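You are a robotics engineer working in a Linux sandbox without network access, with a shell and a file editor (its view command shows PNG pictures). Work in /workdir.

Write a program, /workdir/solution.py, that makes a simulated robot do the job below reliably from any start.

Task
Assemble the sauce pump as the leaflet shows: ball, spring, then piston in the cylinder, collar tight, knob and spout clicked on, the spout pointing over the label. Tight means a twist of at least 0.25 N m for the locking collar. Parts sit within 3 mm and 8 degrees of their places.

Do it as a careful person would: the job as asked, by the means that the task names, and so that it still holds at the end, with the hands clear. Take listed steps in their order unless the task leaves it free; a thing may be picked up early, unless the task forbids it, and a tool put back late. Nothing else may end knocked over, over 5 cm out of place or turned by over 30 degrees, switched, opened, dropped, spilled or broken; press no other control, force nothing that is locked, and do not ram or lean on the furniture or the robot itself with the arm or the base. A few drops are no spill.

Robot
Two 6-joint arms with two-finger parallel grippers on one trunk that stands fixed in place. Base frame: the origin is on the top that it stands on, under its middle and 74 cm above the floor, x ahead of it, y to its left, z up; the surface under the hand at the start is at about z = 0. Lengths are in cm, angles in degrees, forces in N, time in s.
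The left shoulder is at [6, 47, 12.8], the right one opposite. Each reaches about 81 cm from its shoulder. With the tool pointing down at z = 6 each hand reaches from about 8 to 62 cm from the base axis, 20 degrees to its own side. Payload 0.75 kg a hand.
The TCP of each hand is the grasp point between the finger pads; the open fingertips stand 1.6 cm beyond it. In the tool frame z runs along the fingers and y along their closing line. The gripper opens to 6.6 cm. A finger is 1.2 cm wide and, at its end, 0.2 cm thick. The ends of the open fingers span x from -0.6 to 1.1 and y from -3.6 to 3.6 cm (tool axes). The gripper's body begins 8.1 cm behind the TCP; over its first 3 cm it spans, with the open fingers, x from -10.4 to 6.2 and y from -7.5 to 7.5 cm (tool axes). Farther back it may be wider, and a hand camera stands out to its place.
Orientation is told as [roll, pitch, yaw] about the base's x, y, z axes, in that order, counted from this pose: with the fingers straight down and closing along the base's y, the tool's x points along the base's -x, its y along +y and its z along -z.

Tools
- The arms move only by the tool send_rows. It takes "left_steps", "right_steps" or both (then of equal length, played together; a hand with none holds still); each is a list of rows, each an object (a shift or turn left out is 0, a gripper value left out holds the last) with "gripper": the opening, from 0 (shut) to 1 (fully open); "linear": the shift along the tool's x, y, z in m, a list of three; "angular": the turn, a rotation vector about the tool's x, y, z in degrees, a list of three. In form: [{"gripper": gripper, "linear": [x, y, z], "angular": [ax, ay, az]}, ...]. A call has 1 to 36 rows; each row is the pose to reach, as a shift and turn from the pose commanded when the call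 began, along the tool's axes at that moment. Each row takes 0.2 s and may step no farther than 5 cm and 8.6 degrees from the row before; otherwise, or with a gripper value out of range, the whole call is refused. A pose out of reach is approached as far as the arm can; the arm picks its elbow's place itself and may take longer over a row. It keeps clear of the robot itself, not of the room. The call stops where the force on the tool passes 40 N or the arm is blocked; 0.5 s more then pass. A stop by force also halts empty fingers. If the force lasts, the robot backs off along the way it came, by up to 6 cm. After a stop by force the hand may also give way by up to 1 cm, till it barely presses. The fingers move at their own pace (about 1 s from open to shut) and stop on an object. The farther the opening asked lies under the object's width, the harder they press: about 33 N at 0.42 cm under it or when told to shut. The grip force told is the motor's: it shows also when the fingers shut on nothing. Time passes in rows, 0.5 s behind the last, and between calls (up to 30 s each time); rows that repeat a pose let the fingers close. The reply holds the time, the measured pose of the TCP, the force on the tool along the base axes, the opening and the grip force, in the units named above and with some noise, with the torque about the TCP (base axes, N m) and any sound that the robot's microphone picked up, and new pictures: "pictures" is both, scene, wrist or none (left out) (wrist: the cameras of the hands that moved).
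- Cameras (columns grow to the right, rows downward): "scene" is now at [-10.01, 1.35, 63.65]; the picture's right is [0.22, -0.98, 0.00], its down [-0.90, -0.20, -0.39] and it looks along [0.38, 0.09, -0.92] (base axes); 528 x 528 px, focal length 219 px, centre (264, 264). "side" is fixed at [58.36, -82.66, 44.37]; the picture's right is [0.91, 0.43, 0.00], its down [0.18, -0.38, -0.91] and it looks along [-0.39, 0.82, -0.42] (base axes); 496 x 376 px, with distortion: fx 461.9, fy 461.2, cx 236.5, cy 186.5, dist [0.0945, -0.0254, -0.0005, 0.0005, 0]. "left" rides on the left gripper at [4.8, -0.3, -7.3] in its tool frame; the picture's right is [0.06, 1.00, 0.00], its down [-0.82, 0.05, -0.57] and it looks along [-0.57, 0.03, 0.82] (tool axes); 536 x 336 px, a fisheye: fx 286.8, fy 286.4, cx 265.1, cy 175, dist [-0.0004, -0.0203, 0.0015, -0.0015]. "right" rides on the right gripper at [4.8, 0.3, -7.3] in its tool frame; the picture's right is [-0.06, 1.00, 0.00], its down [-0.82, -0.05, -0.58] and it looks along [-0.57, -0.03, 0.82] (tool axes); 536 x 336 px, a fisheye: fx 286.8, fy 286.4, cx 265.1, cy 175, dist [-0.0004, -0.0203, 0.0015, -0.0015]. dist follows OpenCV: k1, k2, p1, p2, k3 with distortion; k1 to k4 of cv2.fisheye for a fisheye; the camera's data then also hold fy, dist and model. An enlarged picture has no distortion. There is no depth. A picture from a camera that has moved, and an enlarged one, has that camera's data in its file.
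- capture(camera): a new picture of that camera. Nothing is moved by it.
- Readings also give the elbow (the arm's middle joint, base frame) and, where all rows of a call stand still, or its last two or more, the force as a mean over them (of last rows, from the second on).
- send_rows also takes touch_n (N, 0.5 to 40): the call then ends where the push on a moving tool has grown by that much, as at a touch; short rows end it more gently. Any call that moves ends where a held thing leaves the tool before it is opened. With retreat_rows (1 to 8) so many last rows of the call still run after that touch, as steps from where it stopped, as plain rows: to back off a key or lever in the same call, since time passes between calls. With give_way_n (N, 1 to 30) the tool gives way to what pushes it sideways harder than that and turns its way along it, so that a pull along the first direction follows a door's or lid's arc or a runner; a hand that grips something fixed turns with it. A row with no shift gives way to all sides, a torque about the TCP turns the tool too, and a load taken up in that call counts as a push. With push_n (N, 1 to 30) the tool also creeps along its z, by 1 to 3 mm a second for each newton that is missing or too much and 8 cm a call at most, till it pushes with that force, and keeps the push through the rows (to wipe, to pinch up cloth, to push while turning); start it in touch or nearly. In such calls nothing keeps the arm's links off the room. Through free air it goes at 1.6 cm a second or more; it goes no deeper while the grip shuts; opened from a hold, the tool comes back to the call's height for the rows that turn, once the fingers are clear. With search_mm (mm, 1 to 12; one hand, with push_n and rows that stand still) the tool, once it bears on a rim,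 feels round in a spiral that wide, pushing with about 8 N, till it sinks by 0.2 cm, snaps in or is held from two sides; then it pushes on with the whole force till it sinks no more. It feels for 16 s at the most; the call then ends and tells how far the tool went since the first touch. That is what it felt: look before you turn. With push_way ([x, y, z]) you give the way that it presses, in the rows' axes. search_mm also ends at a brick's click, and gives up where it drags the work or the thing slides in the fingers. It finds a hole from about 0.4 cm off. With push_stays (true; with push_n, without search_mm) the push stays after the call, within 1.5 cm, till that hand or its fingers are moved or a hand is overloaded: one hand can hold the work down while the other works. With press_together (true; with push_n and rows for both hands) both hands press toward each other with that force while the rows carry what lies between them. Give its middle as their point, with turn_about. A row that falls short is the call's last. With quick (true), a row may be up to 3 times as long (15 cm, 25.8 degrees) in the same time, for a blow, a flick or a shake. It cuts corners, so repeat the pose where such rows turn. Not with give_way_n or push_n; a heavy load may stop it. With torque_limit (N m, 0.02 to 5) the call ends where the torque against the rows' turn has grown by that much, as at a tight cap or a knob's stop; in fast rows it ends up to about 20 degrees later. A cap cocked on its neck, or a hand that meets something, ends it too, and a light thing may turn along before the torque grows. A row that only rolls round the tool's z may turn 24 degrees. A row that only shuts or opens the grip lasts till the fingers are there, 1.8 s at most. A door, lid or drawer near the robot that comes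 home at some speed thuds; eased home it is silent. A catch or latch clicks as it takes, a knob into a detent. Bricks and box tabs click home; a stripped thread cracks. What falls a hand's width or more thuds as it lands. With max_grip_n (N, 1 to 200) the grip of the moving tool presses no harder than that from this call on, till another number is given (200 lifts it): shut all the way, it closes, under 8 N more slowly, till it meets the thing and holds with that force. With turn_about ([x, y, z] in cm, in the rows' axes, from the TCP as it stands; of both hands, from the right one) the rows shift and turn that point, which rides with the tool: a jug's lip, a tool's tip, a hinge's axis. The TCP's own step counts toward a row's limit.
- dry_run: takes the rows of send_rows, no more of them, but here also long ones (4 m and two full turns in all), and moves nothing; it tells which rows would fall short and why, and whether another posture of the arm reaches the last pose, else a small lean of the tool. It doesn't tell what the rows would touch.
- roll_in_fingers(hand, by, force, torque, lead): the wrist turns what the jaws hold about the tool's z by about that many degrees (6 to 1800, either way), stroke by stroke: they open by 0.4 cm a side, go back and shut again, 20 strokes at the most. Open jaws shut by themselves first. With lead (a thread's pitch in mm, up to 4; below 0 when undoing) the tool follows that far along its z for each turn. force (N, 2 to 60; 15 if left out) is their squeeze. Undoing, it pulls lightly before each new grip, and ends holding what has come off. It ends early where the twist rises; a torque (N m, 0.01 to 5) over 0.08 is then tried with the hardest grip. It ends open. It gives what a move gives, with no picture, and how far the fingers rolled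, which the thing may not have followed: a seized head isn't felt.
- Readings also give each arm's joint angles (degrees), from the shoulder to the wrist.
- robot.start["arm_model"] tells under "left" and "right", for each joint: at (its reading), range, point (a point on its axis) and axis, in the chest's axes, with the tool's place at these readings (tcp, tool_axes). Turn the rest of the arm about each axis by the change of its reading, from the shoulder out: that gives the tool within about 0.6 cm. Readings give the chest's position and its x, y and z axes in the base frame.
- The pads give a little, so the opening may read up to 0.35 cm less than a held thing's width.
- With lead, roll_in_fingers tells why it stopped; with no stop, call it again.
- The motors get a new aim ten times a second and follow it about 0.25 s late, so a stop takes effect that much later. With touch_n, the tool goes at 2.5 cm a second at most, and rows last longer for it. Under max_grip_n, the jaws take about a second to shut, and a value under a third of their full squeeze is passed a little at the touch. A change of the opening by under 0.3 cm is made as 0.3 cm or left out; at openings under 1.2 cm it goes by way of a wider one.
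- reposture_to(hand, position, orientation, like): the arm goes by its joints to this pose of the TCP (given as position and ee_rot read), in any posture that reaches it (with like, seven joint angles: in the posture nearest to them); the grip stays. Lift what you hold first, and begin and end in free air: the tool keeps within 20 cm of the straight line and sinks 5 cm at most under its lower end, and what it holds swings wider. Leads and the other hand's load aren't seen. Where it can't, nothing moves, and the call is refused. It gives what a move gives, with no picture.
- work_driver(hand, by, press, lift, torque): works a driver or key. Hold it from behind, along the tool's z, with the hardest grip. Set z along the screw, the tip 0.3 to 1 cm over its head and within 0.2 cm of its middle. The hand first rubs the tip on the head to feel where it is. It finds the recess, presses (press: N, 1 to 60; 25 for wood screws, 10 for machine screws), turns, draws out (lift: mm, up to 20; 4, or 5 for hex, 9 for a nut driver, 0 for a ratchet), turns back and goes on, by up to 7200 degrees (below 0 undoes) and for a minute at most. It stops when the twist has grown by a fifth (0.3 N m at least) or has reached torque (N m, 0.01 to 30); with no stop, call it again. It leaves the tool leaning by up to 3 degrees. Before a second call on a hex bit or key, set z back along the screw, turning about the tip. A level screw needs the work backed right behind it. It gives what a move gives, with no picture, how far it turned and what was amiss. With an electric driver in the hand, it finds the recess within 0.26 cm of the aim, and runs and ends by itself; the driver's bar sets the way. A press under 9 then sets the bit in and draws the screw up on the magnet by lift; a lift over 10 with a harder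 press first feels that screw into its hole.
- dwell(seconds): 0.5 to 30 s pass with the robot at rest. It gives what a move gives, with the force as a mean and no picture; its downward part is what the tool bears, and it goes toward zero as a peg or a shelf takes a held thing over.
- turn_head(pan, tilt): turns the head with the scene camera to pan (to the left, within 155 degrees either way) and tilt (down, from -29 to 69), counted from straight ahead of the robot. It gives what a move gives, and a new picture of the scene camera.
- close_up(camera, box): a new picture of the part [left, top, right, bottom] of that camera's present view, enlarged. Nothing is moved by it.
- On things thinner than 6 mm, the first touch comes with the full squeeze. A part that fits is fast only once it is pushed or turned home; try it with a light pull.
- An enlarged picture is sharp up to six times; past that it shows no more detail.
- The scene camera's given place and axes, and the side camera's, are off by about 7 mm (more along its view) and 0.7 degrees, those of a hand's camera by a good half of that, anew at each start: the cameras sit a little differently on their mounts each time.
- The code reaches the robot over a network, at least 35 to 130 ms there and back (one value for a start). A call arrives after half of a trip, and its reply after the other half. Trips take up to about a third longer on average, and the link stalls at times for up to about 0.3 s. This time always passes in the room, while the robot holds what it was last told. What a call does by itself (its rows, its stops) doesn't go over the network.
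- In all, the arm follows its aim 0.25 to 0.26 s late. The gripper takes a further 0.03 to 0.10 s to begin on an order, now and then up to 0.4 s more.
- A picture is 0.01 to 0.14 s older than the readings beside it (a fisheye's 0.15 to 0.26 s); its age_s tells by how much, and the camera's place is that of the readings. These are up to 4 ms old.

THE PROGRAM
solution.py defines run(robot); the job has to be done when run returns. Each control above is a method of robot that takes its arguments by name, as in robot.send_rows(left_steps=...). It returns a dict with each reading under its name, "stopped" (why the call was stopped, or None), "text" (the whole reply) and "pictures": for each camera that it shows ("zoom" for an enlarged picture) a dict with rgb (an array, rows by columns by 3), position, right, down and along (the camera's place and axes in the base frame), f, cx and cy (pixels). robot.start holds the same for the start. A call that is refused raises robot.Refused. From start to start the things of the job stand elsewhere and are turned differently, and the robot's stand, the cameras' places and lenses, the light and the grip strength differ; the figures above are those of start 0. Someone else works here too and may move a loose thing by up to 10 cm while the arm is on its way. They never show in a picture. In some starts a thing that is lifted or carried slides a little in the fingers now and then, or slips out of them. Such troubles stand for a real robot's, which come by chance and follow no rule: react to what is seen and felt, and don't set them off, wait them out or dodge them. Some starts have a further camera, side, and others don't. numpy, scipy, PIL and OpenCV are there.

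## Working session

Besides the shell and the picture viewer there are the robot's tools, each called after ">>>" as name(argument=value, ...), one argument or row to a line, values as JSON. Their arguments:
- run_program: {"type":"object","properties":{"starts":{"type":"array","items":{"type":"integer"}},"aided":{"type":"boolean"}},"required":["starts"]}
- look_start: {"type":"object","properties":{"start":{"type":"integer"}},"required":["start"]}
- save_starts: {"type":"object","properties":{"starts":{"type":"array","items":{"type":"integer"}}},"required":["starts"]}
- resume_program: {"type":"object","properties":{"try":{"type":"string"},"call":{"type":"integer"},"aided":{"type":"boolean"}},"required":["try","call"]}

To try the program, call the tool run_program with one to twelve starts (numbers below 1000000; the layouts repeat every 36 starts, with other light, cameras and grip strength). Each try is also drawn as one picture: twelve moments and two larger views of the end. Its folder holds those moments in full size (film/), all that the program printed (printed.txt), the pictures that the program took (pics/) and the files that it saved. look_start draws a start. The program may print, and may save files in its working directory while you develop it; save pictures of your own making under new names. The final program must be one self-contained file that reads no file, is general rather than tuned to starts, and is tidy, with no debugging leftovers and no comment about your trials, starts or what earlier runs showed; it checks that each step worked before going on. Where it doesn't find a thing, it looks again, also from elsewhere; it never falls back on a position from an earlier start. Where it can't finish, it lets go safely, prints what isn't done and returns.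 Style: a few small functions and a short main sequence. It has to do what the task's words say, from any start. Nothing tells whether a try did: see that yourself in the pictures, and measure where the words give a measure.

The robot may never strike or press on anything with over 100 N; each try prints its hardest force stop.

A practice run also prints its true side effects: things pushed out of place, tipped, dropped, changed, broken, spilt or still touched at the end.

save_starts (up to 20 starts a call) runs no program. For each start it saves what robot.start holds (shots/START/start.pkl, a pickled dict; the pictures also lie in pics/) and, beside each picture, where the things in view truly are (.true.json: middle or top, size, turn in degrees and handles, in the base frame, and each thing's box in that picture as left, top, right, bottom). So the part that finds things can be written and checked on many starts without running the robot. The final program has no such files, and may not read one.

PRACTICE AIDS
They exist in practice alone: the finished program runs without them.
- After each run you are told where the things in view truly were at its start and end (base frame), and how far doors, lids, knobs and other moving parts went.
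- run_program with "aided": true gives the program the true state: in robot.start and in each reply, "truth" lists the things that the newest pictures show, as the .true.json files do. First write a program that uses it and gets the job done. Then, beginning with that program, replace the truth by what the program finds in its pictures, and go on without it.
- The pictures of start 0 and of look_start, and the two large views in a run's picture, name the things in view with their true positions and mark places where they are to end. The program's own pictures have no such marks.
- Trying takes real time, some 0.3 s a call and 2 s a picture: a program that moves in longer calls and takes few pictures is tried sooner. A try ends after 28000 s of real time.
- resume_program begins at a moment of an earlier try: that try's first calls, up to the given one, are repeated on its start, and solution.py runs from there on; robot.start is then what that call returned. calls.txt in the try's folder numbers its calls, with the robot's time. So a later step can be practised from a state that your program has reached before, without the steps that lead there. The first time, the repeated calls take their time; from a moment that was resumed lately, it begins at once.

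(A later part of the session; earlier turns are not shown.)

```bash
cd /workdir; cat src/20_fit.py src/30_arm.py
```

```text
# ---------------------------------------------------------------- fitting models to pictures


class Body:
    """Solids at a pose.  `spread` is the covariance of a nudge of it; None holds it fixed to its parent."""

    def __init__(self, name, solids, T, spread=None, parent=None, step=0.25):
        self.name, self.solids, self.local, self.parent = name, solids, T, parent
        self.spread, self.step = spread, step
        self.match, self.seen = 0.0, 0

    @property
    def T(self):
        return self.local if self.parent is None else self.parent.T @ self.local

    @T.setter
    def T(self, T):
        self.local = T if self.parent is None else inv(self.parent.T) @ T

    @property
    def p(self):
        return self.T[:3, 3]

    def chain(self):
        return ([] if self.spread is None else [self]) + ([] if self.parent is None else self.parent.chain())

    def corners(self):
        return apply(self.T, [c for solid in self.solids for c in itertools.product(*solid.box.T)])

    def hull(self):
        """Some points all over the body, in its own frame."""
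        return np.vstack([e[0] for solid in self.solids for e in solid.edges(np.array([30.0, 40.0, 50.0]), 1.2)])

    def gap(self, P):
        local = apply(inv(self.T), P)
        return np.min([solid.gap(local) for solid in self.solids], 0)

    def outline(self, eye, others=(), step=None):
        """Points and directions (base frame) of the edges that can be seen from `eye`."""
        T = self.T
        found = [e for solid in self.solids for e in solid.edges(apply(inv(T), eye), step or self.step)]
        P, along = apply(T, np.vstack([e[0] for e in found])), np.vstack([e[1] for e in found]) @ T[:3, :3].T
        for body in [self] + [b for b in others if b is not self]:
            back = inv(body.T)
            for solid in body.solids:
                keep = ~hides(solid, apply(back, P), apply(back, eye))
                P, along = P[keep], along[keep]
        return P, along


def spread(shift, tilt, R=None):
    """Covariance of a nudge from its standard deviations along and about the axes R."""
    axes = np.kron(np.eye(2), np.eye(3) if R is None else R)
    return axes @ np.diag(np.r_[np.broadcast_to(shift, 3), np.broadcast_to(tilt, 3)] ** 2 + 1e-8) @ axes.T


class View:
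    """A picture.  Its camera rides on the body `mount`, at the pose `local`."""

    def __init__(self, picture, mount, local):
        self.picture, self.mount, self.local = picture, mount, local
        self.rgb = picture["rgb"]
        self.smooth = cv2.GaussianBlur(self.rgb.astype(np.float32), (0, 0), 0.8)
        self.size = np.array(self.rgb.shape[1::-1])

    @property
    def T(self):
        return self.mount.T @ self.local

    @property
    def eye(self):
        return self.T[:3, 3]

    def project(self, P):
        pic, Q = self.picture, apply(inv(self.T), P)
        xy = Q[..., :2] / np.maximum(Q[..., 2:], 1e-3)
        if pic.get("model") == "fisheye":
            r = np.linalg.norm(xy, axis=-1, keepdims=True) + 1e-9
            t = np.arctan(r)
            xy = xy * t * (1 + sum(k * t ** (2 * i + 2) for i, k in enumerate(pic["dist"]))) / r
        return xy * [pic["f"], pic.get("fy", pic["f"])] + [pic["cx"] - 0.5, pic["cy"] - 0.5]

    def within(self, uv, margin=3):
        return np.all((uv > margin) & (uv < self.size - 1 - margin), -1)

    def colours(self, uv):
        flat = uv.reshape(len(uv), -1, 2).astype(np.float32)
        return cv2.remap(self.smooth, flat, None, cv2.INTER_LINEAR, borderMode=cv2.BORDER_REPLICATE).reshape(*uv.shape[:-1], 3)

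    def trace(self, body, others=(), step=None):
        """The body's visible edge points, their pixels and their normals in the picture."""
        P, along = body.outline(self.eye, others, step)
        uv = self.project(P)
        way = unit(self.project(P + 0.01 * along) - uv)
        keep = self.within(uv)
        return P[keep], uv[keep], (way[:, ::-1] * [1, -1])[keep]

    def edges_near(self, uv, normal, reach, count=4):
        """Offsets along the normals (pixels) and strengths (0 to 1) of the strongest edges near each point."""
        steps = np.arange(-reach - 2, reach + 3.0)
        side = normal[:, ::-1] * [1, -1]
        grid = uv[:, None, None] + steps[:, None, None] * normal[:, None, None] + np.arange(-3, 4, 1.5)[:, None] * side[:, None, None]
        colour = self.colours(grid).mean(2)
        slope = np.linalg.norm(colour[:, 2:] - colour[:, :-2], axis=2) / (colour[:, 1:-1].mean(2) + 60) * 100
        before, mid, after = slope[:, :-2], slope[:, 1:-1], slope[:, 2:]
        floor = max(2.5 * np.percentile(slope, 30), 1.5)
        strength = np.where((mid >= before) & (mid > after), mid ** 2 / (mid ** 2 + (2 * floor) ** 2), 0)
        place = steps[2:-2] + 0.5 * (before - after) / np.minimum(before - 2 * mid + after, -1e-6)
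        best = np.argsort(-strength, 1)[:, :count]
        return np.take_along_axis(place, best, 1), np.take_along_axis(strength, best, 1)


def free_nodes(views, bodies):
    return list(dict.fromkeys(node for b in [v.mount for v in views] + list(bodies) for node in b.chain()[::-1]))


def nudge_all(free, d):
    for k, node in reversed(list(enumerate(free))):
        node.T = nudged(node.T, d[6 * k:6 * k + 6])


def motion(view, body, others, free):
    """The body's edge pixels and normals, how a nudge of the free bodies moves them (pixels), and the pixels per cm."""
    P, uv, normal = view.trace(body, others)
    slope = np.column_stack([np.sum((view.project(P + 0.01 * e) - uv) * normal, 1) for e in np.eye(3)]) / 0.01
    J = np.zeros((len(P), 6 * len(free)))
    for sign, chain in ((1, body.chain()), (-1, view.mount.chain())):
        for node in chain:
            k = 6 * free.index(node)
            J[:, k:k + 6] += sign * np.c_[slope, np.radians(np.cross(P - node.p, slope))]
    return uv, normal, J, np.linalg.norm(slope, axis=1, keepdims=True)


def linearise(views, bodies, others, free, reach):
    """For all edge points: how a nudge of the free bodies moves them, and where edges lie near them (cm)."""
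    found = []
    for view, (owner, body) in itertools.product(views, enumerate(bodies)):
        uv, normal, J, scale = motion(view, body, [*bodies, *others], free)
        if len(uv) > 3:
            place, strength = view.edges_near(uv, normal, int(np.clip(reach * np.median(scale), 3, 40)), 5)
            found.append((J / scale, place / scale, strength, np.hypot(0.45 / scale[:, 0], 0.015), np.full(len(uv), owner)))
    return [np.concatenate(column) for column in zip(*found)]


def fit(views, bodies, others=(), reach=0.6):
    """Moves the bodies, and the mounts of the cameras, till the models' edges lie on those in the pictures.

    Sets each body's `match` (the share of its visible edges that was found) and `seen` (their number), and
    returns the free bodies with the covariance of their nudges.
    """
    free = free_nodes(views, bodies)
    prior = block_diag(*[np.linalg.inv(node.spread) for node in free])
    moved, rng = np.zeros(len(prior)), np.random.default_rng(0)
    cover = np.linalg.inv(prior)
    for body in bodies:
        body.match, body.seen = 0.0, 0
    for width, starts, haze in ((reach, 48, 0.3), (0.3, 96, 0.13), (0.25, 96, 0.13), (0.12, 1, 0.15)):
        terms = linearise(views, bodies, others, free, width)
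        if not terms:
            break
        J, place, strength, noise, owner = terms
        wide = np.linalg.inv(prior + J.T @ J / len(J) * len(prior) / (0.5 * width) ** 2)
        d = rng.standard_normal((starts, len(prior))) @ np.linalg.cholesky(wide).T
        d[0] = 0
        for blur in width * haze * np.array([1, 0.7, 0.45, 0.25, 0.1, 0, 0]):
            sigma = np.hypot(noise, blur)
            miss = place - (d @ J.T)[:, :, None]
            like = strength * np.exp(-0.5 * (miss / (1.5 * sigma[:, None])) ** 2)
            weight = like / (like.sum(2, keepdims=True) + 0.15) / (8 * sigma[:, None] ** 2)
            H = (J.T * weight.sum(2)[:, None]) @ J + prior
            d += np.linalg.solve(H, ((weight * miss).sum(2) @ J - (d + moved) @ prior)[..., None])[..., 0]
        best = np.argmax(like.max(2).sum(1) / 4 - 0.5 * np.sum((d + moved) @ prior * (d + moved), 1))
        nudge_all(free, d[best])
        moved, cover = moved + d[best], np.linalg.inv(H[best])
        for k, body in enumerate(bodies):
            body.seen = int(np.sum(owner == k))
            body.match = float(like[best].max(1)[owner == k].sum() / max(body.seen, 1))
    return free, cover


def edge_maps(view, shrink):
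    """How strong an edge lies at each pixel of the shrunk picture, for eight directions of its normal."""
    small = cv2.resize(view.smooth, None, fx=1 / shrink, fy=1 / shrink, interpolation=cv2.INTER_AREA)
    level = (small.mean(2, keepdims=True) + 60) / 25
    gx, gy = cv2.Sobel(small, -1, 1, 0) / level, cv2.Sobel(small, -1, 0, 1) / level
    xx, xy, yy = (cv2.GaussianBlur(np.sum(a * b, 2), (0, 0), 0.7) for a, b in ((gx, gx), (gx, gy), (gy, gy)))
    floor = max(16 * np.percentile(xx + yy, 30), 25)
    maps = []
    for a in np.arange(8) * np.pi / 4:
        across = np.maximum((xx - yy) * np.cos(a) + 2 * xy * np.sin(a) - 0.4 * (xx + yy), 0)
        maps.append((across / (across + floor)).astype(np.float32))
    return maps


def shift_scores(maps, shrink, uv, normal, radius):
    """Mean edge strength under the points, for every shift of them by up to `radius` shrunk pixels."""
    bins = np.rint(np.arctan2(normal[:, 1], normal[:, 0]) * 8 / np.pi).astype(int) % 8
    cells = np.rint((uv + 0.5) / shrink - 0.5).astype(int)
    total, (rows, columns) = np.zeros((2 * radius + 1,) * 2, np.float32), maps[0].shape
    for b, (u, v) in zip(bins.tolist(), cells.tolist()):
        left, top, right, bottom = max(u - radius, 0), max(v - radius, 0), min(u + radius + 1, columns), min(v + radius + 1, rows)
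        if left < right and top < bottom:
            total[top - v + radius:bottom - v + radius, left - u + radius:right - u + radius] += maps[b][top:bottom, left:right]
    return total / max(len(uv), 1)


def slide(view, bodies, others=()):
    """Brings the bodies roughly onto their edges, by the likeliest nudge that shifts and rolls them in the picture."""
    free = free_nodes([view], bodies)
    uv, normal, J, scale = (np.vstack(c) for c in zip(*[motion(view, b, [*bodies, *others], free) for b in bodies]))
    if len(uv) < 12:
        return
    arms, cover = uv - uv.mean(0), block_diag(*[node.spread for node in free])
    plain = np.c_[normal, np.radians(arms[:, 0] * normal[:, 1] - arms[:, 1] * normal[:, 0])]
    A = np.linalg.solve(plain.T @ plain + 0.1 * np.eye(3), plain.T @ J)
    doubt = A @ cover @ A.T + 0.01 * np.eye(3)
    shrink = max(1, int(round(0.1 * np.median(scale) + 0.02 * arms.std(0).max())))
    maps, cells = edge_maps(view, shrink), int(3 * np.sqrt(doubt.diagonal()[:2].max()) / shrink) + 1
    v, u = (np.indices((2 * cells + 1,) * 2) - cells) * shrink
    count, best = int(min(np.sqrt(doubt[2, 2]), 8)), (-1, None)
    for roll in 2.5 * np.arange(-count, count + 1):
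        R, moves = turn(z=roll)[:2, :2], np.stack([u, v, roll + 0 * u], -1).reshape(-1, 3)
        scores = shift_scores(maps, shrink, arms @ R.T + uv.mean(0), normal @ R.T, cells).ravel()
        scores -= 0.006 * np.sum(moves @ np.linalg.inv(doubt) * moves, 1)
        best = max(best, (scores.max(), moves[scores.argmax()]), key=lambda pair: pair[0])
    nudge_all(free, cover @ A.T @ np.linalg.solve(doubt, best[1]))

# ---------------------------------------------------------------- the arms


class Trouble(Exception):
    """A step did not go as planned."""


def camera_pose(picture):
    u, _, vt = np.linalg.svd(np.column_stack([picture["right"], picture["down"], picture["along"]]))
    return frame(picture["position"], u @ vt)


def balls(xs, ys, zs, radius):
    return np.array([(*p, radius) for p in itertools.product(xs, ys, zs)])


BULK = np.vstack([balls((-1.5, 1.5), np.linspace(-6, 6, 7), [-9.6], 1.7), balls([4.8], [0], (-7.6, -9.5), 1.6),
                  balls((-8.2, -5.2), (-1.2, 1.2), (-10.4, -13.5), 2.4), balls([0], [0], (-12, -16, -20), 4)])


def hand_balls(opening):
    """Balls (x, y, z, radius) that fill out the hand, in the tool's frame."""
    one = np.vstack([balls(np.linspace(a + r, b - r, n), [opening / 2 + r], [z], r) for z, a, b, r, n in (
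        (1.5, -0.3, 0.7, 0.1, 3), (0.8, -0.6, 1.1, 0.25, 3), (0, -0.9, 1.4, 0.45, 3), (-1.2, -1.4, 2, 0.75, 3),
        (-2.8, -2, 2.6, 1.15, 3), (-4.6, -2.6, 2.6, 1.3, 3), (-6.6, -2.8, 2.8, 1.6, 2))])
    return np.vstack([one, one * [1, -1, 1, 1], BULK])


class Arm:
    """One arm.  Joints: waist, upper arm from the vertical, elbow, and the wrist's roll, pitch and roll.

    The true hand lies off the read one.  `error` holds what the pictures have taught about that: the joints'
    offsets, their sag under gravity, and a shift of the shoulder.
    """
    SLACK = np.array([0.15, 1.3, 0.5, 0.2, 0.0, 0.15])
    DRIFT = np.array([0.08, 0.1, 0.12, 0.25, 0.25, 0.2] + 7 * [0])

    def __init__(self, robot, name):
        self.robot, self.name, self.side = robot, name, 1 if name == "left" else -1
        model = robot.start["arm_model"][name]
        corners = np.array([model["point"][i] for i in (1, 3, 5)] + [model["tcp"]])
        self.shoulder, self.links = corners[0] + robot.start["chest position"], np.linalg.norm(np.diff(corners, axis=0), axis=1)
        self.limits = np.array([sorted((-75 * self.side, 70 * self.side)), (-70, 79), (14, 158), (-125, 125), (18, 123), (-171, 171)])
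        self.error, self.cover = np.zeros(13), np.diag(np.array([1, 1, 1, 2.5, 2.5, 2.5, 0.7, 0.7, 0.7, 0.7, 0.9, 0.9, 0.7]) ** 2)
        self.hand, self.load, self.way, self.q = Body("hand", [], np.eye(4), step=0.15), None, np.zeros(6), None
        self.note(robot.start)
        self.lens = robot.start["pictures"][name]
        self.mount, self.lens_shift = inv(self.read) @ camera_pose(self.lens), np.zeros(3)

    # Kinematics, for one pose or for many.

    def chain(self, q):
        """The poses of the elbow, the wrist and the tool."""
        q = np.moveaxis(q, -1, 0)
        elbow = frame(self.shoulder) @ about(2, q[0]) @ about(1, q[1]) @ frame(self.links[0] * UP)
        wrist = elbow @ about(1, q[2]) @ frame(self.links[1] * UP)
        return elbow, wrist, wrist @ about(2, q[3]) @ about(1, q[4]) @ about(2, q[5]) @ frame(self.links[2] * UP)

    def joints(self, T):
        a, b, c = self.links
        x, y, z = np.moveaxis(T[..., :3, 3] - c * T[..., :3, 2] - self.shoulder, -1, 0)
        d = np.sqrt(x * x + y * y + z * z)
        waist, lift, bend = np.degrees([np.arctan2(y, x), np.arccos(z / d) - np.arccos(np.clip((d * d + a * a - b * b) / (2 * a * d), -1, 1)),
                                        np.arccos(np.clip((d * d - a * a - b * b) / (2 * a * b), -1, 1))])
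        R = about(1, -lift - bend) @ about(2, -waist) @ T
        wrist = np.degrees([np.arctan2(R[..., 1, 2], R[..., 0, 2]), np.arccos(np.clip(R[..., 2, 2], -1, 1)), np.arctan2(R[..., 2, 1], -R[..., 2, 0])])
        return np.stack([waist, lift, bend, *wrist], -1)

    def offsets(self, q, error):
        lift, fore, roll, pitch = np.radians([q[..., 1], q[..., 1] + q[..., 2], q[..., 3], q[..., 4]])
        weight = [0 * lift, np.sin(lift) + 0.6 * np.sin(fore), np.sin(fore), -np.sin(fore) * np.sin(roll) * np.sin(pitch),
                  np.sin(fore) * np.cos(roll) * np.cos(pitch) + np.cos(fore) * np.sin(pitch), 0 * lift]
        return error[:6] + np.stack(weight, -1) * np.r_[0, error[6:10], 0]

    def true(self, q, error=None):
        """Where the hand truly is at these readings."""
        error = self.error if error is None else error
        return frame(error[10:]) @ self.chain(q + self.offsets(q, error))[2]

    def aim(self, T):
        """The readings at which the hand truly is at T."""
        q = self.joints(frame(-self.error[10:]) @ T)
        return q - self.offsets(q - self.offsets(q, self.error), self.error)

    def strain(self, T):
        """How near T takes the joints to their limits; infinite where it is out of reach."""
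        q = self.aim(T)
        room = np.minimum(q - self.limits[:, 0], self.limits[:, 1] - q)
        return np.where(room.min(-1) > 0, np.sum(3 * np.exp(-np.abs(room) / [2, 5, 10, 25, 6, 25]), -1), np.inf)

    def room(self, T, things, opening=None, loaded=False):
        """The least gap between the arm, with the hand at each of the poses T, and the table or the things."""
        filling = hand_balls(self.width if opening is None else opening)
        if loaded and self.load:
            P = apply(self.load.local, self.load.hull())
            filling = np.vstack([filling, np.c_[P, np.zeros(len(P))]])
        elbow, wrist = (link[:, None, :3, 3] for link in self.chain(self.joints(T))[:2])
        P = np.concatenate([filling[:, :3] @ T[:, :3, :3].transpose(0, 2, 1) + T[:, None, :3, 3],
                            elbow + np.linspace(0, 0.85, 6)[:, None] * (wrist - elbow)], 1)
        radius, gap = np.r_[filling[:, 3], np.full(6, 4)], P[..., 2].ravel()
        for thing in things:
            if thing is not self.load:
                gap = np.minimum(gap, thing.gap(P.reshape(-1, 3)))
        return (gap.reshape(P.shape[:2]) - radius).min(1)

    # Learning from pictures.

    def slopes(self):
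        T = self.true(self.q)
        return np.column_stack([offset(T, self.true(self.q, self.error + 0.01 * e)) / 0.01 for e in np.eye(13)])

    def doubt(self):
        J = self.slopes()
        return J @ self.cover @ J.T + spread(0.003, 0.003)

    def learn(self, cover):
        """Takes over the hand's fitted pose, which is known to within `cover`."""
        before = self.doubt()
        gain = self.cover @ self.slopes().T @ np.linalg.inv(before)
        self.cover = self.cover - gain @ (before - cover) @ gain.T
        for _ in range(3):
            self.error = self.error + gain @ offset(self.true(self.q), self.hand.T)
        self.hand.T = self.true(self.q)

    def wide(self):
        """The camera's whole field, to foresee what a picture would show."""
        return View(self.lens, self.hand, frame(self.lens_shift) @ self.mount)

    def view(self, P):
        """A new picture of the hand's camera that takes in the points P, enlarged as far as they allow."""
        wide = self.wide()
        uv = np.clip(wide.project(P), 0, wide.size)
        half = max(np.ptp(uv, axis=0).max() / 2 + 5, 45)
        if 2 * half > 0.9 * wide.size.min():
            picture = self.robot.capture(camera=self.name)["pictures"][self.name]
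        else:
            middle = np.clip((uv.min(0) + uv.max(0)) / 2, half, wide.size - half)
            picture = self.robot.close_up(camera=self.name, box=[int(v) for v in (*middle - half, *middle + half)])["pictures"]["zoom"]
        camera, R = camera_pose(picture), self.read[:3, :3]
        self.place(frame(camera[:3, 3] - R @ self.mount[:3, 3], R))
        return View(picture, self.hand, frame(self.lens_shift) @ inv(self.read) @ camera)

    # Moving.

    def place(self, read):
        q = self.joints(read)
        if self.q is not None:
            self.cover = self.cover + np.diag(self.DRIFT ** 2) * min(np.abs(q - self.q).max() / 30, 1)
        self.read, self.q = read, q
        self.hand.T = self.true(q)

    def note(self, reply):
        R = Rotation.from_euler("xyz", reply[self.name + "_ee_rot"], degrees=True).as_matrix() @ TOOL_DOWN
        self.reply, self.width = reply, reply[self.name + "_width"]
        self.hand.solids = fingers(self.width)
        self.place(frame(reply[self.name + "_position"], R))
        return reply

    def send(self, path, **options):
        """Sends the joints along `path`, adding the slack of each joint that turns back."""
        extra, rows = np.zeros(6), []
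        for before, q in zip([self.q, *path], path):
            way = np.where(np.abs(q - before) > 0.06, np.sign(q - before), self.way)
            extra, self.way = extra + (way - self.way) * self.SLACK / 2, way
            step = inv(self.read) @ self.chain(q + extra)[2]
            rows.append({"linear": (step[:3, 3] / 100).tolist(), "angular": turn_of(step[:3, :3]).tolist()})
        return self.note(self.robot.send_rows(**{self.name + "_steps": rows}, **options))

    def follow(self, path):
        while len(path):
            stopped = self.send(path[:14])["stopped"]
            if stopped:
                raise Trouble(f"the {self.name} arm was stopped: {stopped}")
            path = path[14:]

    def line(self, T, step=1.5):
        """The joints' path for a straight move of the hand."""
        d = offset(self.hand.T, T)
        count = int(max(np.linalg.norm(d[:3]) / step, np.linalg.norm(d[3:]) / 4)) + 1
        poses = np.array([nudged(self.hand.T, d * (k + 1) / count) for k in range(count)])
        path = self.aim(poses)
        if np.any(path < self.limits[:, 0] - 3) or np.any(path > self.limits[:, 1] + 3):
            raise Trouble(f"the {self.name} arm does not reach that far")
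        return path

    def move(self, T, within=0.4, tries=3, tip=(0, 0, 0)):
        """Moves straight to T, and corrects till the point `tip` of the hand is that near its place."""
        for _ in range(tries):
            miss = apply(T, tip) - apply(self.hand.T, tip)
            if np.linalg.norm(miss * [1, 1, 0.5]) < within and np.linalg.norm(offset(self.hand.T, T)[3:]) < 1.5:
                return
            self.follow(self.line(T))

    def swing(self, *corners):
        """The joints' path through the corners, in steps that one row may take."""
        path = []
        for a, b in zip(corners, corners[1:]):
            count = int(np.abs(b - a) @ [1.9, 1.9, 1.5, 0.9, 0.9, 0.7] / 6.5) + 1
            path += [a + (b - a) * (k + 1) / count for k in range(count) if np.any(a != b)]

    def travel(self, T, things):
        """Goes to T by the joints, lifting the arm on the way as far as the things call for."""
        goal, lift = self.aim(T), np.array([0, -9.0, 0, 0, 0, 0])
        for up, down in sorted(itertools.product(range(6), repeat=2), key=lambda pair: sum(pair) + 0.5 * max(pair)):
            path = self.swing(self.q, self.q + up * lift, goal + down * lift, goal)
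            poses = self.true(np.vstack([self.q, path]))
            room, places = self.room(poses, things, loaded=True), poses[:, :3, 3]
            need = np.minimum(*[room[end] + 0.3 * np.linalg.norm(places - places[end], axis=1) for end in (0, -1)])
            if np.all(room > np.minimum(need, 3) - 0.3) and path[:, 1].min() > self.limits[1, 0]:
                self.follow(path)
                return self.move(T, 0.8)
        raise Trouble(f"the {self.name} arm finds no free way")

    def grip(self, opening, force=200):
        row = {"gripper": float(np.clip(opening / 6.6, 0, 1))}
        self.note(self.robot.send_rows(**{self.name + "_steps": [row]}, max_grip_n=force))
        return self.width
```

```bash
cd /workdir; cat src/40_look.py src/60_steps.py exp/dbg.py exp/m1.py
```

```text
# ---------------------------------------------------------------- looking with the hands

ON_TABLE = spread([0.25, 0.25, 0.04], [0.2, 0.2, 1.5])
SIGHT = unit([-0.34, 0, 0.94])
FOUND = 0.25


class Bench:
    """The robot, and what it knows of the things before it."""

    def __init__(self, robot):
        self.robot, self.arms, self.things = robot, [Arm(robot, name) for name in ("left", "right")], {}
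        self.fixtures = [Body("post", [Lathe([(0, 0), (5.5, 0), (5.5, 70), (0, 70)])], frame((-5, 0, 0)))]
        self.fixtures += [Body("foot", [Lathe([(0, 0), (8.5, 0), (8.5, 15), (0, 15)])], frame(arm.shoulder * [1, 1, 0])) for arm in self.arms]

    def __getitem__(self, name):
        return self.things[name]

    def around(self, *but):
        return [thing for thing in (*self.things.values(), *self.fixtures) if thing not in but]

    def near(self, arm, bodies):
        """What may hide the bodies from the arm's camera."""
        P = np.vstack([body.corners() for body in bodies])
        return [arm.hand] + [thing for thing in self.things.values() if thing.gap(P).min() < 10]

    def park(self, arm):
        arm.travel(arm.true(np.array([25.0 * arm.side, -10, 95, 0, 95, 0])), self.around())

    def travel(self, arm, T):
        for other in self.arms:
            if other is not arm and other.side * other.q[0] < 15:
                self.park(other)
        arm.travel(T, self.around())


def look(bench, arm, *groups, margin=1.0):
    """Fits the hand and the groups of bodies to a new picture.  Nothing changes unless each group's first body is found."""
    bodies = [body for group in groups for body in group]
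    others, wide = bench.near(arm, bodies), arm.wide()
    P = np.vstack([wide.trace(group[0], others)[0] for group in groups])
    if not len(P):
        return None
    view = arm.view(np.vstack([P + margin * way for way in (*np.eye(3), *-np.eye(3))]))
    arm.hand.spread = arm.doubt()
    before = [(node, node.local) for node in free_nodes([view], bodies)]
    for group in groups:
        slide(view, group, others)
    free, cover = fit([view], bodies, others)
    if all(group[0].match > FOUND and group[0].seen > 12 for group in groups):
        arm.learn(cover[:6, :6])
        return view
    for node, local in before:
        node.local = local
    return None


def look_at_fingers(arm):
    """Finds how the camera sits on the hand."""
    lens = Body("lens", [], np.eye(4), spread(0.3, 0.02))
    hand = Body("hand", arm.hand.solids, np.eye(4), step=0.15)
    view = View(arm.lens, lens, arm.mount)
    slide(view, [hand])
    fit([view], [hand], reach=0.3)
    if hand.match > FOUND:
        arm.lens_shift = lens.p


def postures(azimuths, tilts, leans=(0,)):
    """Turns of a hand that points down: about the vertical, about its closing line, and sideways."""
    a, t, s = np.array(list(itertools.product(azimuths, tilts, leans)), float).T
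    return about(2, a) @ frame(R=TOOL_DOWN) @ about(1, t) @ about(0, s)


def cheapest(cost, extra):
    """The index with the least `cost + extra(indices)` and that sum; `extra` is only asked where it matters."""
    order, best = np.argsort(cost), (None, np.inf)
    for k in range(0, len(order), 40):
        some = order[k:k + 40]
        if not cost[some[0]] < best[1]:
            break
        total = cost[some] + extra(some)
        best = min(best, (some[total.argmin()], total.min()), key=lambda pair: pair[1])
    return best


def viewpoint(bench, arm, target, side=UP, distance=25):
    """A pose from which the hand's camera sees the point `target`, as nearly as may be from that side, and its cost."""
    T = frame(target) @ postures(range(0, 360, 15), range(-70, 41, 10), (-30, -15, 0, 15, 30)) @ frame(-arm.mount[:3, 3] - distance * SIGHT)
    cost = arm.strain(T) + 30 * (1 + T[:, :3, :3] @ SIGHT @ unit(side))
    k, cost = cheapest(cost, lambda some: np.where(arm.room(T[some], bench.around(), loaded=True) > 4, 0, np.inf))
    return None if k is None else T[k], cost


def lookout(bench, arm, T, host, mouth):
    """A pose near T from which the camera sees the host's mouth past the held part."""
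    shifts = np.array(list(itertools.product(*2 * [(-9, -6, -3.5, -2, 0, 2, 3.5, 6, 9)], (0, 3))), float)
    poses = np.array([frame(shift) @ T for shift in shifts])
    fine = np.isfinite(arm.strain(poses)) & (arm.room(poses, bench.around(), loaded=True) > 1.2)
    here, others, wide, seen = arm.hand.T, bench.near(arm, [host]) + [arm.load], arm.wide(), np.zeros(len(poses))
    for k in np.flatnonzero(fine):
        arm.hand.T = poses[k]
        P, uv, _ = wide.trace(host, others, 2 * host.step)
        seen[k] = np.sum(np.exp(-np.linalg.norm(P - mouth, axis=1) / 2.5) * wide.within(uv, 15))
    arm.hand.T = here
    return poses[np.argmax(seen / (seen.max() + 1e-9) - 0.05 * np.linalg.norm(shifts, axis=1) + fine)]


def get_bearings(bench, arm):
    """Teaches the arm where it truly is, by looks at the large things."""
    marks = [bench[name] for name in ("lid", "jar", "stand", "rack") if name in bench.things]
    marks.sort(key=lambda mark: np.linalg.norm(mark.p - arm.shoulder))
    count = 0
    for mark in marks:
        T = viewpoint(bench, arm, mark.corners().mean(0))[0]
        if T is not None and count < 3:
            bench.travel(arm, T)
            count += bool(look(bench, arm, [mark], margin=3))
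    if not count:
        raise Trouble(f"the {arm.name} hand's camera recognises nothing")

# ---------------------------------------------------------------- handling the parts

ANY_WAY, TILTS = range(0, 360, 15), range(-80, 81, 10)


def grips(point, width, opening, depth, azimuths=ANY_WAY, tilts=TILTS):
    """Ways to take a part: the pads meet it at `point`, `depth` behind the fingertips."""
    return [(G, width, opening) for G in frame(point) @ postures(azimuths, tilts) @ frame((-0.2, 0, depth - 1.6))]


GRIPS = {
    "jar": [g for point, azimuth in (((4.85, 0), 90), ((-4.85, 0), 90), ((0, 6.65), 0), ((0, -6.65), 0))
            for g in grips((*point, 7.9), 0.3, 2.6, 0.8, (azimuth, azimuth + 180), range(-40, 41, 10))],
    "lid": grips((*NECK, 2.2), 3.74, 5.8, 0.8, tilts=range(-50, 51, 10)),
    "cylinder": grips((0, 0, 10.25), 3.6, 5.6, 0.55),
    "ball": grips((0, 0, 0.8), 1.6, 3.2, 0.35),
    "spring": grips((0, 0, 4.0), 1.94, 3.8, 0.6),
    "piston": grips((0, 0, 6.8), 0.98, 3.4, 0.9),
    "collar": grips((0, 0, 1.6), 5.0, 6.6, 0.9),
    "knob": grips((0, 0, 1.8), 4.0, 6.0, 0.8),
}
FORCES = {"spring": 10, "ball": 15}

# part: its host, its place in the host's frame when let go, how high above that it starts to enter, its possible turns
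SEATS = {
    "jar": ("stand", (0, 0, 1.9), 6.6, (0, 180)),
    "lid": ("jar", (0, 0, 8.0), 0.6, (0,)),
    "cylinder": ("lid", (*NECK, -6.5), 9.6, ANY_WAY),
    "ball": ("cylinder", (0, 0, 10.65), 0.2, ANY_WAY),
    "spring": ("cylinder", (0, 0, 7.7), 3.1, ANY_WAY),
    "piston": ("cylinder", (0, 0, 6.8), 4.0, ANY_WAY),
    "collar": ("piston", (0, 0, 2.0), 3.4, ANY_WAY),
    "knob": ("piston", (0, 0, 6.8), 1.0, ANY_WAY),
}


def crowding(room, least):
    return np.where(room > least, 4 * np.exp(least - np.maximum(room, least)), np.inf)


def back(distance):
    return frame((0, 0, -distance))


def seats(bench, name):
    """The poses that the part may have in its place."""
    host, place, entry, turns = SEATS[name]
    return frame(apply(bench[host].T, place)) @ about(2, yaw_of(bench["stand"].T) + np.array(turns, float))


def plan(bench, part, goals, entry):
    """The arm and the grip with which the part is best taken to one of the goals."""
    G, widths, openings = (np.array(column) for column in zip(*GRIPS[part.name]))
    best = (np.inf, None, None)
    for arm in bench.arms:
        T, ends = part.T @ G, goals[None] @ G[:, None]
        taking = np.maximum.reduce([arm.strain(T), arm.strain(T @ back(6)), arm.strain(raised(T, 5))])
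        taking += 4 * (1 + T[:, 2, 2]) + 2 * np.maximum(T[:, 2, 0], 0) + 40 * T[:, 2, 1] ** 2
        for opening in set(openings):
            some = np.isfinite(taking) & (openings == opening)
            if some.any():
                taking[some] += crowding(np.minimum(*[arm.room(T[some] @ back(d), bench.around(part), opening) for d in (0, 2.5)]), 0.15)
        cost = (taking[:, None] + np.maximum(arm.strain(ends), arm.strain(raised(ends, entry + 2.5))) + 4 * (1 + ends[..., 2, 2])).ravel()
        k, cost = cheapest(cost, lambda some: crowding(arm.room(ends.reshape(-1, 4, 4)[some], bench.around(part), widths.max()), -0.1))
        if cost < best[0]:
            best = (cost, arm, GRIPS[part.name][k // len(goals)])
    return best[1:]


def pick(bench, arm, part, grip):
    G, width, opening = grip
    bench.travel(arm, part.T @ G @ back(6))
    arm.grip(opening)
    part.spread = ON_TABLE + spread([0.6, 0.6, 0], 0)
    if not look(bench, arm, [part], margin=2):
        raise Trouble(f"the {part.name} is not where it was")
    part.spread = ON_TABLE
    arm.move(part.T @ G @ back(2.8), 0.2)
    if not look(bench, arm, [part]):
        raise Trouble(f"the {part.name} is not where it was")
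    for distance in (1.6, 0.8):
        arm.move(part.T @ G @ back(distance), 0.1, 1)
    sink(arm, part.T @ G)
    if abs(arm.grip(0, FORCES.get(part.name, 200)) - width + 0.15) > 0.35:
        raise Trouble(f"the fingers missed the {part.name}")
    T = part.T
    part.parent, arm.load = arm.hand, part
    part.T = T
    arm.move(raised(arm.hand.T, 4))


def held(arm):
    """The held part, as a group to look at."""
    arm.load.spread = spread([0.15, 0.08, 0.15], [1, 3, 1], arm.hand.T[:3, :3])
    return [arm.load]


def sink(arm, T, press=0.8):
    """Lowers the hand to T, or till it is commanded `press` below what stops it.  Returns how far it stays above T."""
    lost, left = 0.0, arm.hand.p[2] - T[2, 3]
    while left > 0.12 and lost < press:
        step = np.clip(left / 2, 0.25, 1.0)
        arm.follow(arm.line(raised(T, left - step)))
        was, left = left, arm.hand.p[2] - T[2, 3]
        lost = max(lost + step - (was - left), 0)
    return left


def release(bench, arm, opening, host):
    part = arm.load
    arm.grip(opening)
    T, part.parent, arm.load = part.T, host, None
    part.T, part.spread = T, spread(0.05, 0.4)


def insert(bench, arm, part, opening):
    host, place, entry, turns = SEATS[part.name]
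    goals = seats(bench, part.name) @ inv(part.local)
    cost = np.maximum(arm.strain(goals), arm.strain(raised(goals, entry + 2.5)))
    k = cheapest(cost, lambda some: crowding(arm.room(goals[some], bench.around(), arm.width), -0.2))[0]
    if k is None:
        raise Trouble(f"the {part.name} sits badly in the fingers")

    def goal(height):
        return raised(seats(bench, part.name)[k], height) @ inv(part.local)

    pump = [bench[host]] + [b for b in bench[host].chain() if b is not bench[host]]
    mouth = seats(bench, part.name)[k][:3, 3] + entry * UP
    bench.travel(arm, lookout(bench, arm, goal(entry + 2.5), bench[host], mouth))
    if not look(bench, arm, pump, held(arm)):
        raise Trouble(f"the {part.name} or the {host} is not to be seen")
    arm.move(goal(entry + 2.0), 0.2)
    arm.move(goal(entry + 1.0), 0.1)
    look(bench, arm, held(arm) + pump)
    arm.move(goal(entry + 0.5), 0.05, 5, part.local[:3, 3])
    left = sink(arm, goal(entry - 0.5))
    print("entered", left)
    left = sink(arm, goal(0))
    print("seated", left)
    release(bench, arm, opening, bench[host])
    arm.move(arm.hand.T @ back(5))

import pickle, time, os, sys, traceback
np.set_printoptions(precision=2,suppress=True,linewidth=170)
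TN={'sauce pump stand':'stand','sauce jar':'jar','pump lid':'lid','pump cylinder':'cylinder','valve ball':'ball','pump spring':'spring','pump piston':'piston','locking collar':'collar','plunger knob':'knob','pump spout':'spout','leaflet':'leaflet'}
class Spy:
    def __init__(s,robot): s.r=robot; s.start=robot.start; s.Refused=robot.Refused; s.truth={}; s.n=0; s.pics=0; s.eat(robot.start); s.last=robot.start
    def eat(s,r):
        for t in r.get('truth') or []:
            if t['name'] in TN: s.truth[TN[t['name']]]=t
    def __getattr__(s,k):
        f=getattr(s.r,k)
        def g(**kw):
            r=f(**kw); s.n+=1; s.pics+=len(r.get('pictures') or {})
            if r.get('pictures'): s.eat(r)
            if 'clock' in r: s.last=r
            odd={a:b for a,b in r.items() if not(a.startswith(('left','right','chest','head')) or a in('text','clock','truth','pictures','arm_model','taken') or 'times;' in a) and b is not None}
            if odd: print('   !',s.n,k,odd)
            return r
        return g
HALF=dict(stand=4.25,jar=4.3,lid=1.55,cylinder=5.4,ball=0.8,spring=2.4,piston=3.9,collar=1.4,knob=1.35)
def centre(b): return apply(b.T,(0,-2.9,3.25) if b.name=='spout' else (0,0,HALF.get(b.name,0)))
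LOOKS=[]
_look=look; _fit=fit; LAST={}
def fit(views,bodies,others=(),reach=0.6):
    r=_fit(views,bodies,others,reach)
    LAST['fit']=(views,bodies,[v.trace(b,[*bodies,*others])[1] for v in views[:1] for b in bodies]); return r
def snapshot(arm):
    return dict(q=arm.q.copy(),error=arm.error.copy(),cover=arm.cover.copy())
def look(bench,arm,*groups,**kw):
    h0=arm.hand.T.copy(); t0=time.process_time(); bodies=[b for g in groups for b in g]
    pre=strip(bench); pre.pop('start'); pre['arms']=None; pre['hands']={a.name:(a.hand.T.copy(),a.width) for a in bench.arms}; LAST.clear(); hs=arm.doubt()
    r=_look(bench,arm,*groups,**kw); k=len(LOOKS); LOOKS.append(1)
    if not LAST: print(' look',k,'nothing in view'); return r
    v=LAST['fit'][0][0]; pic=dict(v.picture); pic['rgb']=cv2.imencode('.png',v.rgb)[1]
    pickle.dump(dict(pre=pre,arm=arm.name,pic=pic,local=v.local,doubt=hs,groups=[[b.name for b in g] for g in groups],truth=dict(bench.robot.truth),ok=bool(r),kw=kw),open(f'look{k:03d}.pkl','wb'))
    views,bs,U=LAST['fit']; im=views[0].rgb.copy()
    for j,uv in enumerate(U):
        for u in uv: cv2.circle(im,tuple(np.rint(u*16).astype(int).tolist()),8,[(255,0,255),(255,255,0),(0,255,255),(255,128,0)][j%4],-1,cv2.LINE_AA,4)
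    cv2.imwrite(f'look{k:03d}.jpg',im[...,::-1],[1,90])
    tr=bench.robot.truth
    print(f' look{k} #{bench.robot.n} {arm.name[0]} {"ok" if r else "FAIL"} hand{offset(h0,arm.hand.T)} {time.process_time()-t0:.1f}s',' '.join(f'{b.name}:{b.match:.2f}/{b.seen}'+(f'{centre(b)-tr[b.name]["centre"]} t{angle(b.T[:3,2],UP):.0f}/{tr[b.name]["tilt"]}' if b.name in tr else '') for b in bodies))
    return r
def from_truth(bench):
    for n,t in bench.robot.truth.items():
        c=np.array(t['centre'],float)
        if n=='leaflet': bench.fixtures.append(Body(n,[Block([(x,y,z) for x in(-21,21) for y,z in((-9.7,0),(9.7,0),(4.5,26.5),(9.7,26.5))])],frame(c*[1,1,0],turn(z=t['yaw'])))); continue
        if n=='spout': R=turn(z=t['yaw']+180)@turn(y=-t['tilt']); T=frame(c-R@[0,-2.9,3.25],R)
        else: T=frame(c-HALF[n]*UP,turn(z=t['yaw']))
        bench.things[n]=Body(n,MODELS[n],T,ON_TABLE,step=0.25 if n in('stand','jar','lid') else 0.15)
        if n=='ball': bench.things['rack']=Body('rack',MODELS['rack'],frame(c*[1,1,0],turn(z=-90)),ON_TABLE,step=0.3)
def save(bench,tag):
    r=bench.robot; bench.robot=None
    for a in bench.arms: a.robot=None
    pickle.dump(strip(bench),open(f'ck_{tag}.pkl','wb')); bench.robot=r
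    for a in bench.arms: a.robot=r
    print('== checkpoint',tag,'call',r.n,'pics',r.pics,'clock',r.last['clock'],'cpu',round(time.process_time()))
def strip(bench):
    nm=lambda b: None if b is None else next((a.name for a in bench.arms if a.hand is b),b.name)
    return dict(things={n:(b.local,b.spread,nm(b.parent),b.step) for n,b in bench.things.items()},fixtures=[(b.name,b.T) for b in bench.fixtures],
      arms=[dict(error=a.error,cover=a.cover,way=a.way,lens_shift=a.lens_shift,lens=a.lens,mount=a.mount,shoulder=a.shoulder,links=a.links,load=nm(a.load),limits=a.limits) for a in bench.arms],start=START.get('s'))
START={}
def restore(robot,path):
    d=pickle.load(open(path,'rb')); now=robot.start; robot.start=d['start']; START['s']=d['start']; bench=Bench(robot)
    for n,(T,sp,par,step) in d['things'].items(): bench.things[n]=Body(n,MODELS[n],T,sp,step=step)
    look_up={**bench.things,**{a.name:a.hand for a in bench.arms},None:None}
    for n,(T,sp,par,step) in d['things'].items(): bench[n].parent=look_up[par]
    for n,T in d['fixtures']:
        if n=='leaflet': bench.fixtures.append(Body(n,[Block([(x,y,z) for x in(-21,21) for y,z in((-9.7,0),(9.7,0),(4.5,26.5),(9.7,26.5))])],T))
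    for a,s in zip(bench.arms,d['arms']): a.__dict__.update(s); a.load=look_up[s['load']]; a.q=None; a.note(now)
    return bench
_send=Arm.send; VERB=[False]
def send(self,path,**o):
    T=self.true(path[-1]); r=_send(self,path,**o)
    if VERB[0]: print(f'    #{self.robot.n} rows{len(path)} miss{offset(T,self.hand.T)} z{self.hand.p[2]:.2f} F{r[self.name+"_ft_force"]} w{self.width}')
    return r
Arm.send=send
def run(robot):
    robot=Spy(robot); START['s']=robot.start
    bench=Bench(robot)
    for a in bench.arms: look_at_fingers(a); print(a.name,a.lens_shift)
    for a in bench.arms: bench.park(a)
    robot.turn_head(pan=0,tilt=60); from_truth(bench)
    for a in bench.arms: get_bearings(bench,a); print(a.error)
    save(bench,'cal')
    for n in ('jar','lid','cylinder','ball','spring','piston'):
        part=bench[n]; t0=time.process_time()
        arm,grip=plan(bench,part,seats(bench,n),SEATS[n][2]); print('==',n,arm.name,'tilt',angle(grip[0][:3,2],-UP),grip[0][2,0].round(2),arm.aim(part.T@grip[0]),time.process_time()-t0)
        VERB[0]=n in ("jar","lid","cylinder","piston")
        pick(bench,arm,part,grip); print('width',arm.width); insert(bench,arm,part,grip[2])
        look(bench,arm,[part]+part.chain()[1:]); print('truth',{k:(v['centre'],v['yaw'],v['tilt']) for k,v in robot.truth.items() if k in(n,'stand')})
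        save(bench,n)
```

```bash
cd /workdir; ls runs/015_start7 | head -50; cat runs/015_start7/printed.txt | head -50; cat dev.py; cat mont.py
```

```text
calls.txt
ck_cal.pkl
film
film.png
look000.jpg
look000.pkl
look001.jpg
look001.pkl
look002.jpg
look002.pkl
look003.jpg
look003.pkl
look004.jpg
look004.pkl
look005.jpg
look005.pkl
look006.jpg
look006.pkl
look007.jpg
look007.pkl
pics
printed.txt
solution.py
left [-0.17  0.12  0.32]
right [-0.08 -0.12  0.15]
 look0 #11 l ok hand[-0.11 -0.03 -0.13 -0.87 -0.84  1.53] 0.2s lid:0.85/260[ 0.03 -0.02  0.  ] t0/0
 look1 #15 l ok hand[-0.04 -0.01  0.06  0.4   0.28  0.07] 0.3s stand:0.32/529[-0.    0.04 -0.  ] t0/0
 look2 #17 l ok hand[-0.11 -0.4   0.02  0.06  0.12 -0.64] 0.3s jar:0.30/519[0.11 0.19 0.  ] t0/0
[-0.3  -0.51  0.22 -0.73 -0.62 -1.21 -0.01  0.09 -0.1   0.26  0.02  0.09 -0.26]
 look3 #26 r ok hand[-0.21 -0.07 -0.32  1.87 -0.23 -2.49] 0.2s rack:0.60/284
 look4 #31 r ok hand[-0.31  0.37 -0.25  0.15 -0.46 -0.26] 0.3s stand:0.34/549[ 0.04 -0.12 -0.  ] t0/0
 look5 #34 r FAIL hand[-0.04 -0.03 -0.05 -0.   -0.   -0.01] 0.3s jar:0.24/494[0.11 0.19 0.  ] t0/0
 look6 #37 r ok hand[ 0.13  0.06 -0.3  -0.51  0.12 -0.13] 0.2s lid:0.74/284[-0.02 -0.16  0.  ] t0/0
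[-0.7  -0.15  0.14  1.35 -1.42  1.93  0.28  0.05 -0.13  0.12 -0.55 -0.12  0.03]
== checkpoint cal call 37 pics 8 clock 88.3 cpu 3
== jar right tilt 20.000000000314866 -0.34 [48.35 51.77 45.76 -6.97 64.15 14.55] 0.0339019399999998
    #38 rows14 miss[ 0.11  0.25 -1.32 -0.74  0.64  0.11] z16.69 F[13.0, 23.6, 3.0] w6.6
    #39 rows14 miss[ 0.07 -0.11  0.19  0.63  0.27 -0.22] z22.37 F[14.5, 18.8, 5.2] w6.6
    #40 rows7 miss[-0.09 -0.11  1.12  0.39 -0.66  0.3 ] z15.49 F[-3.9, -3.7, -0.2] w6.6
 look7 #42 r FAIL hand[-0.03  0.    0.01 -0.    0.   -0.  ] 0.2s jar:0.22/369[0.11 0.19 0.  ] t0/0
Traceback (most recent call last):
  File "solution.py", line 1069, in run
    pick(bench,arm,part,grip); print('width',arm.width); insert(bench,arm,part,grip[2])
    ~~~~^^^^^^^^^^^^^^^^^^^^^
  File "solution.py", line 915, in pick
    raise Trouble(f"the {part.name} is not where it was")
<run_path>.Trouble: the jar is not where it was
import glob,pickle,json,sys,os
def load(extra=''):
    src=''.join(open(f).read() for f in sorted(glob.glob('/workdir/src/[0-9]*.py')))
    open('/tmp/built.py','w').write(src)
    g={}; exec(compile(src,'/tmp/built.py','exec'),g); return g
globals().update({k:v for k,v in load().items() if not k.startswith('__')})
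from PIL import Image
NAMES={'sauce pump stand':'stand','sauce jar':'jar','pump lid':'lid','pump cylinder':'cylinder','valve ball':'ball','pump spring':'spring','pump piston':'piston','locking collar':'collar','plunger knob':'knob','pump spout':'spout','leaflet':'leaflet'}
def camT(pic):
    R=np.column_stack([pic['right'],pic['down'],pic['along']]); u,s,vt=np.linalg.svd(R)
    return frame(pic['position'],u@vt)
def fitted(view,bodies,others=(),size=320,step=None,margin=0.08):
    U=[view.trace(b,[*bodies,*others],step)[1] for b in bodies]; A=np.vstack(U)
    if not len(A): return cv2.resize(view.rgb,(size,size))
    c=(A.min(0)+A.max(0))/2; k=size/(np.ptp(A,axis=0).max()*(1+2*margin)+6)
    M=np.array([[k,0,size/2-k*c[0]],[0,k,size/2-k*c[1]]]); im=cv2.warpAffine(view.rgb,M,(size,size),flags=cv2.INTER_CUBIC)
    for j,uv in enumerate(U):
        for u in uv*k+M[:,2]: cv2.circle(im,tuple(np.rint(u*16).astype(int).tolist()),6,[(255,0,255),(255,255,0),(0,255,255),(255,128,0)][j%4],-1,cv2.LINE_AA,4)
    return im
def overlay(view,bodies,others=(),scale=1,crop=False,step=None):
    im=cv2.resize(view.rgb,None,fx=scale,fy=scale,interpolation=cv2.INTER_CUBIC); U=[]
    for b in bodies:
        P,uv,n=view.trace(b,[*bodies,*others],step); U.append(uv)
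        for u in (uv+0.5)*scale-0.5: cv2.circle(im,tuple(np.rint(u*16).astype(int).tolist()),12,(255,0,255),-1,cv2.LINE_AA,4)
    if crop and len(np.vstack(U)):
        U=np.vstack(U); a=np.maximum((U.min(0)-12)*scale,0).astype(int); b=((U.max(0)+12)*scale).astype(int); im=im[a[1]:b[1],a[0]:b[0]]
    return im
def tile(ims,cols=3,size=None,out='/workdir/v.png',labels=None):
    if size: ims=[cv2.resize(i,None,fx=size/max(i.shape[:2]),fy=size/max(i.shape[:2]),interpolation=cv2.INTER_AREA if max(i.shape[:2])>size else cv2.INTER_CUBIC) for i in ims]
    h=max(i.shape[0] for i in ims); w=max(i.shape[1] for i in ims); rows=(len(ims)+cols-1)//cols
    M=np.zeros((rows*h,cols*w,3),np.uint8)
    for k,i in enumerate(ims):
        M[k//cols*h:k//cols*h+i.shape[0],k%cols*w:k%cols*w+i.shape[1]]=i
        if labels: cv2.putText(M,str(labels[k]),(k%cols*w+3,k//cols*h+12),0,0.42,(255,255,0),1,cv2.LINE_AA)
    Image.fromarray(M).save(out)
np.set_printoptions(precision=2,suppress=True,linewidth=170)
def rectify(view,T,xr,yr,k=60,grid=1.0):
    """plane spanned by T's first two axes; x right, y up"""
    xs=np.arange(xr[0],xr[1],1/k); ys=np.arange(yr[1],yr[0],-1/k); X,Y=np.meshgrid(xs,ys)
    uv=view.project(apply(T,np.stack([X,Y,0*X],-1))).astype(np.float32)
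    im=cv2.remap(view.rgb,uv,None,cv2.INTER_CUBIC); o=im.copy()
    for x in np.arange(np.ceil(xr[0]),xr[1],grid): u=int(round((x-xr[0])*k)); cv2.line(o,(u,0),(u,im.shape[0]),(255,255,0),1); cv2.putText(im,f'{x:g}',(u+2,12),0,0.4,(255,255,255)); cv2.putText(o,f'{x:g}',(u+2,12),0,0.4,(255,255,255))
    for y in np.arange(np.ceil(yr[0]),yr[1],grid): u=int(round((yr[1]-y)*k)); cv2.line(o,(0,u),(im.shape[1],u),(255,255,0),1); cv2.putText(im,f'{y:g}',(2,u-2),0,0.4,(255,255,255)); cv2.putText(o,f'{y:g}',(2,u-2),0,0.4,(255,255,255))
    return cv2.addWeighted(im,0.65,o,0.35,0)
def loadpic(path):
    p=json.load(open(path[:-4]+'.json')); p={k:(np.array(v) if isinstance(v,list) else v) for k,v in p.items()}; p['rgb']=np.array(Image.open(path).convert('RGB')); return p
def rotm(rpy): return Rotation.from_euler('xyz',rpy,degrees=True).as_matrix()@TOOL_DOWN
import sys,glob
from PIL import Image, ImageDraw
def mont(files,cols=3,scale=1.0,out='v.png'):
    ims=[Image.open(f).convert('RGB') for f in files]
    w=max(i.width for i in ims); h=max(i.height for i in ims)
    rows=(len(ims)+cols-1)//cols
    M=Image.new('RGB',(w*cols,h*rows))
    for k,(i,f) in enumerate(zip(ims,files)):
        ImageDraw.Draw(i).text((3,3),f.split('/')[-1],fill=(255,255,0))
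        M.paste(i,((k%cols)*w,(k//cols)*h))
    if scale!=1: M=M.resize((int(M.width*scale),int(M.height*scale)),Image.LANCZOS)
    M.save(out)
if __name__=='__main__':
    mont(sys.argv[3:],int(sys.argv[1]),float(sys.argv[2]))
```

View /workdir/start0/pics/000_scene.png

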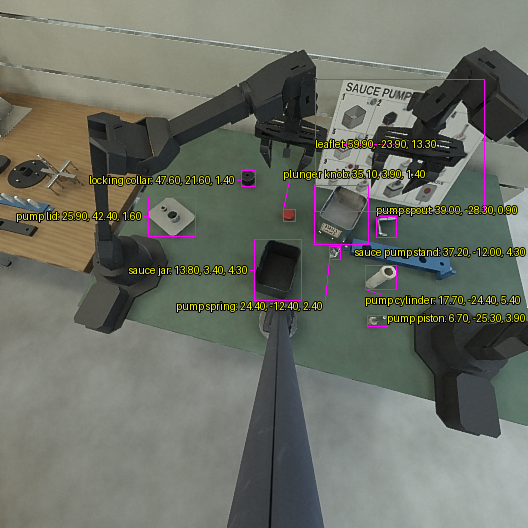

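```bash
cd /workdir; python3 mont.py 3 0.8 runs/015_start7/look00{1,2,4,5,6,7}.jpg; ls runs/013*; ls runs
```

```text
calls.txt
ck_cal.pkl
film
film.png
look000.jpg
look001.jpg
look002.jpg
look003.jpg
look004.jpg
look005.jpg
look006.jpg
look007.jpg
look008.jpg
pics
printed.txt
solution.py
002_start1
004_start0
005_start0
006_start0
007_start0
008_start3
008_start7
009_start7
010_start7
011_start3
011_start7
012_start19
013_start7
014_start13
014_start7
015_start7
```

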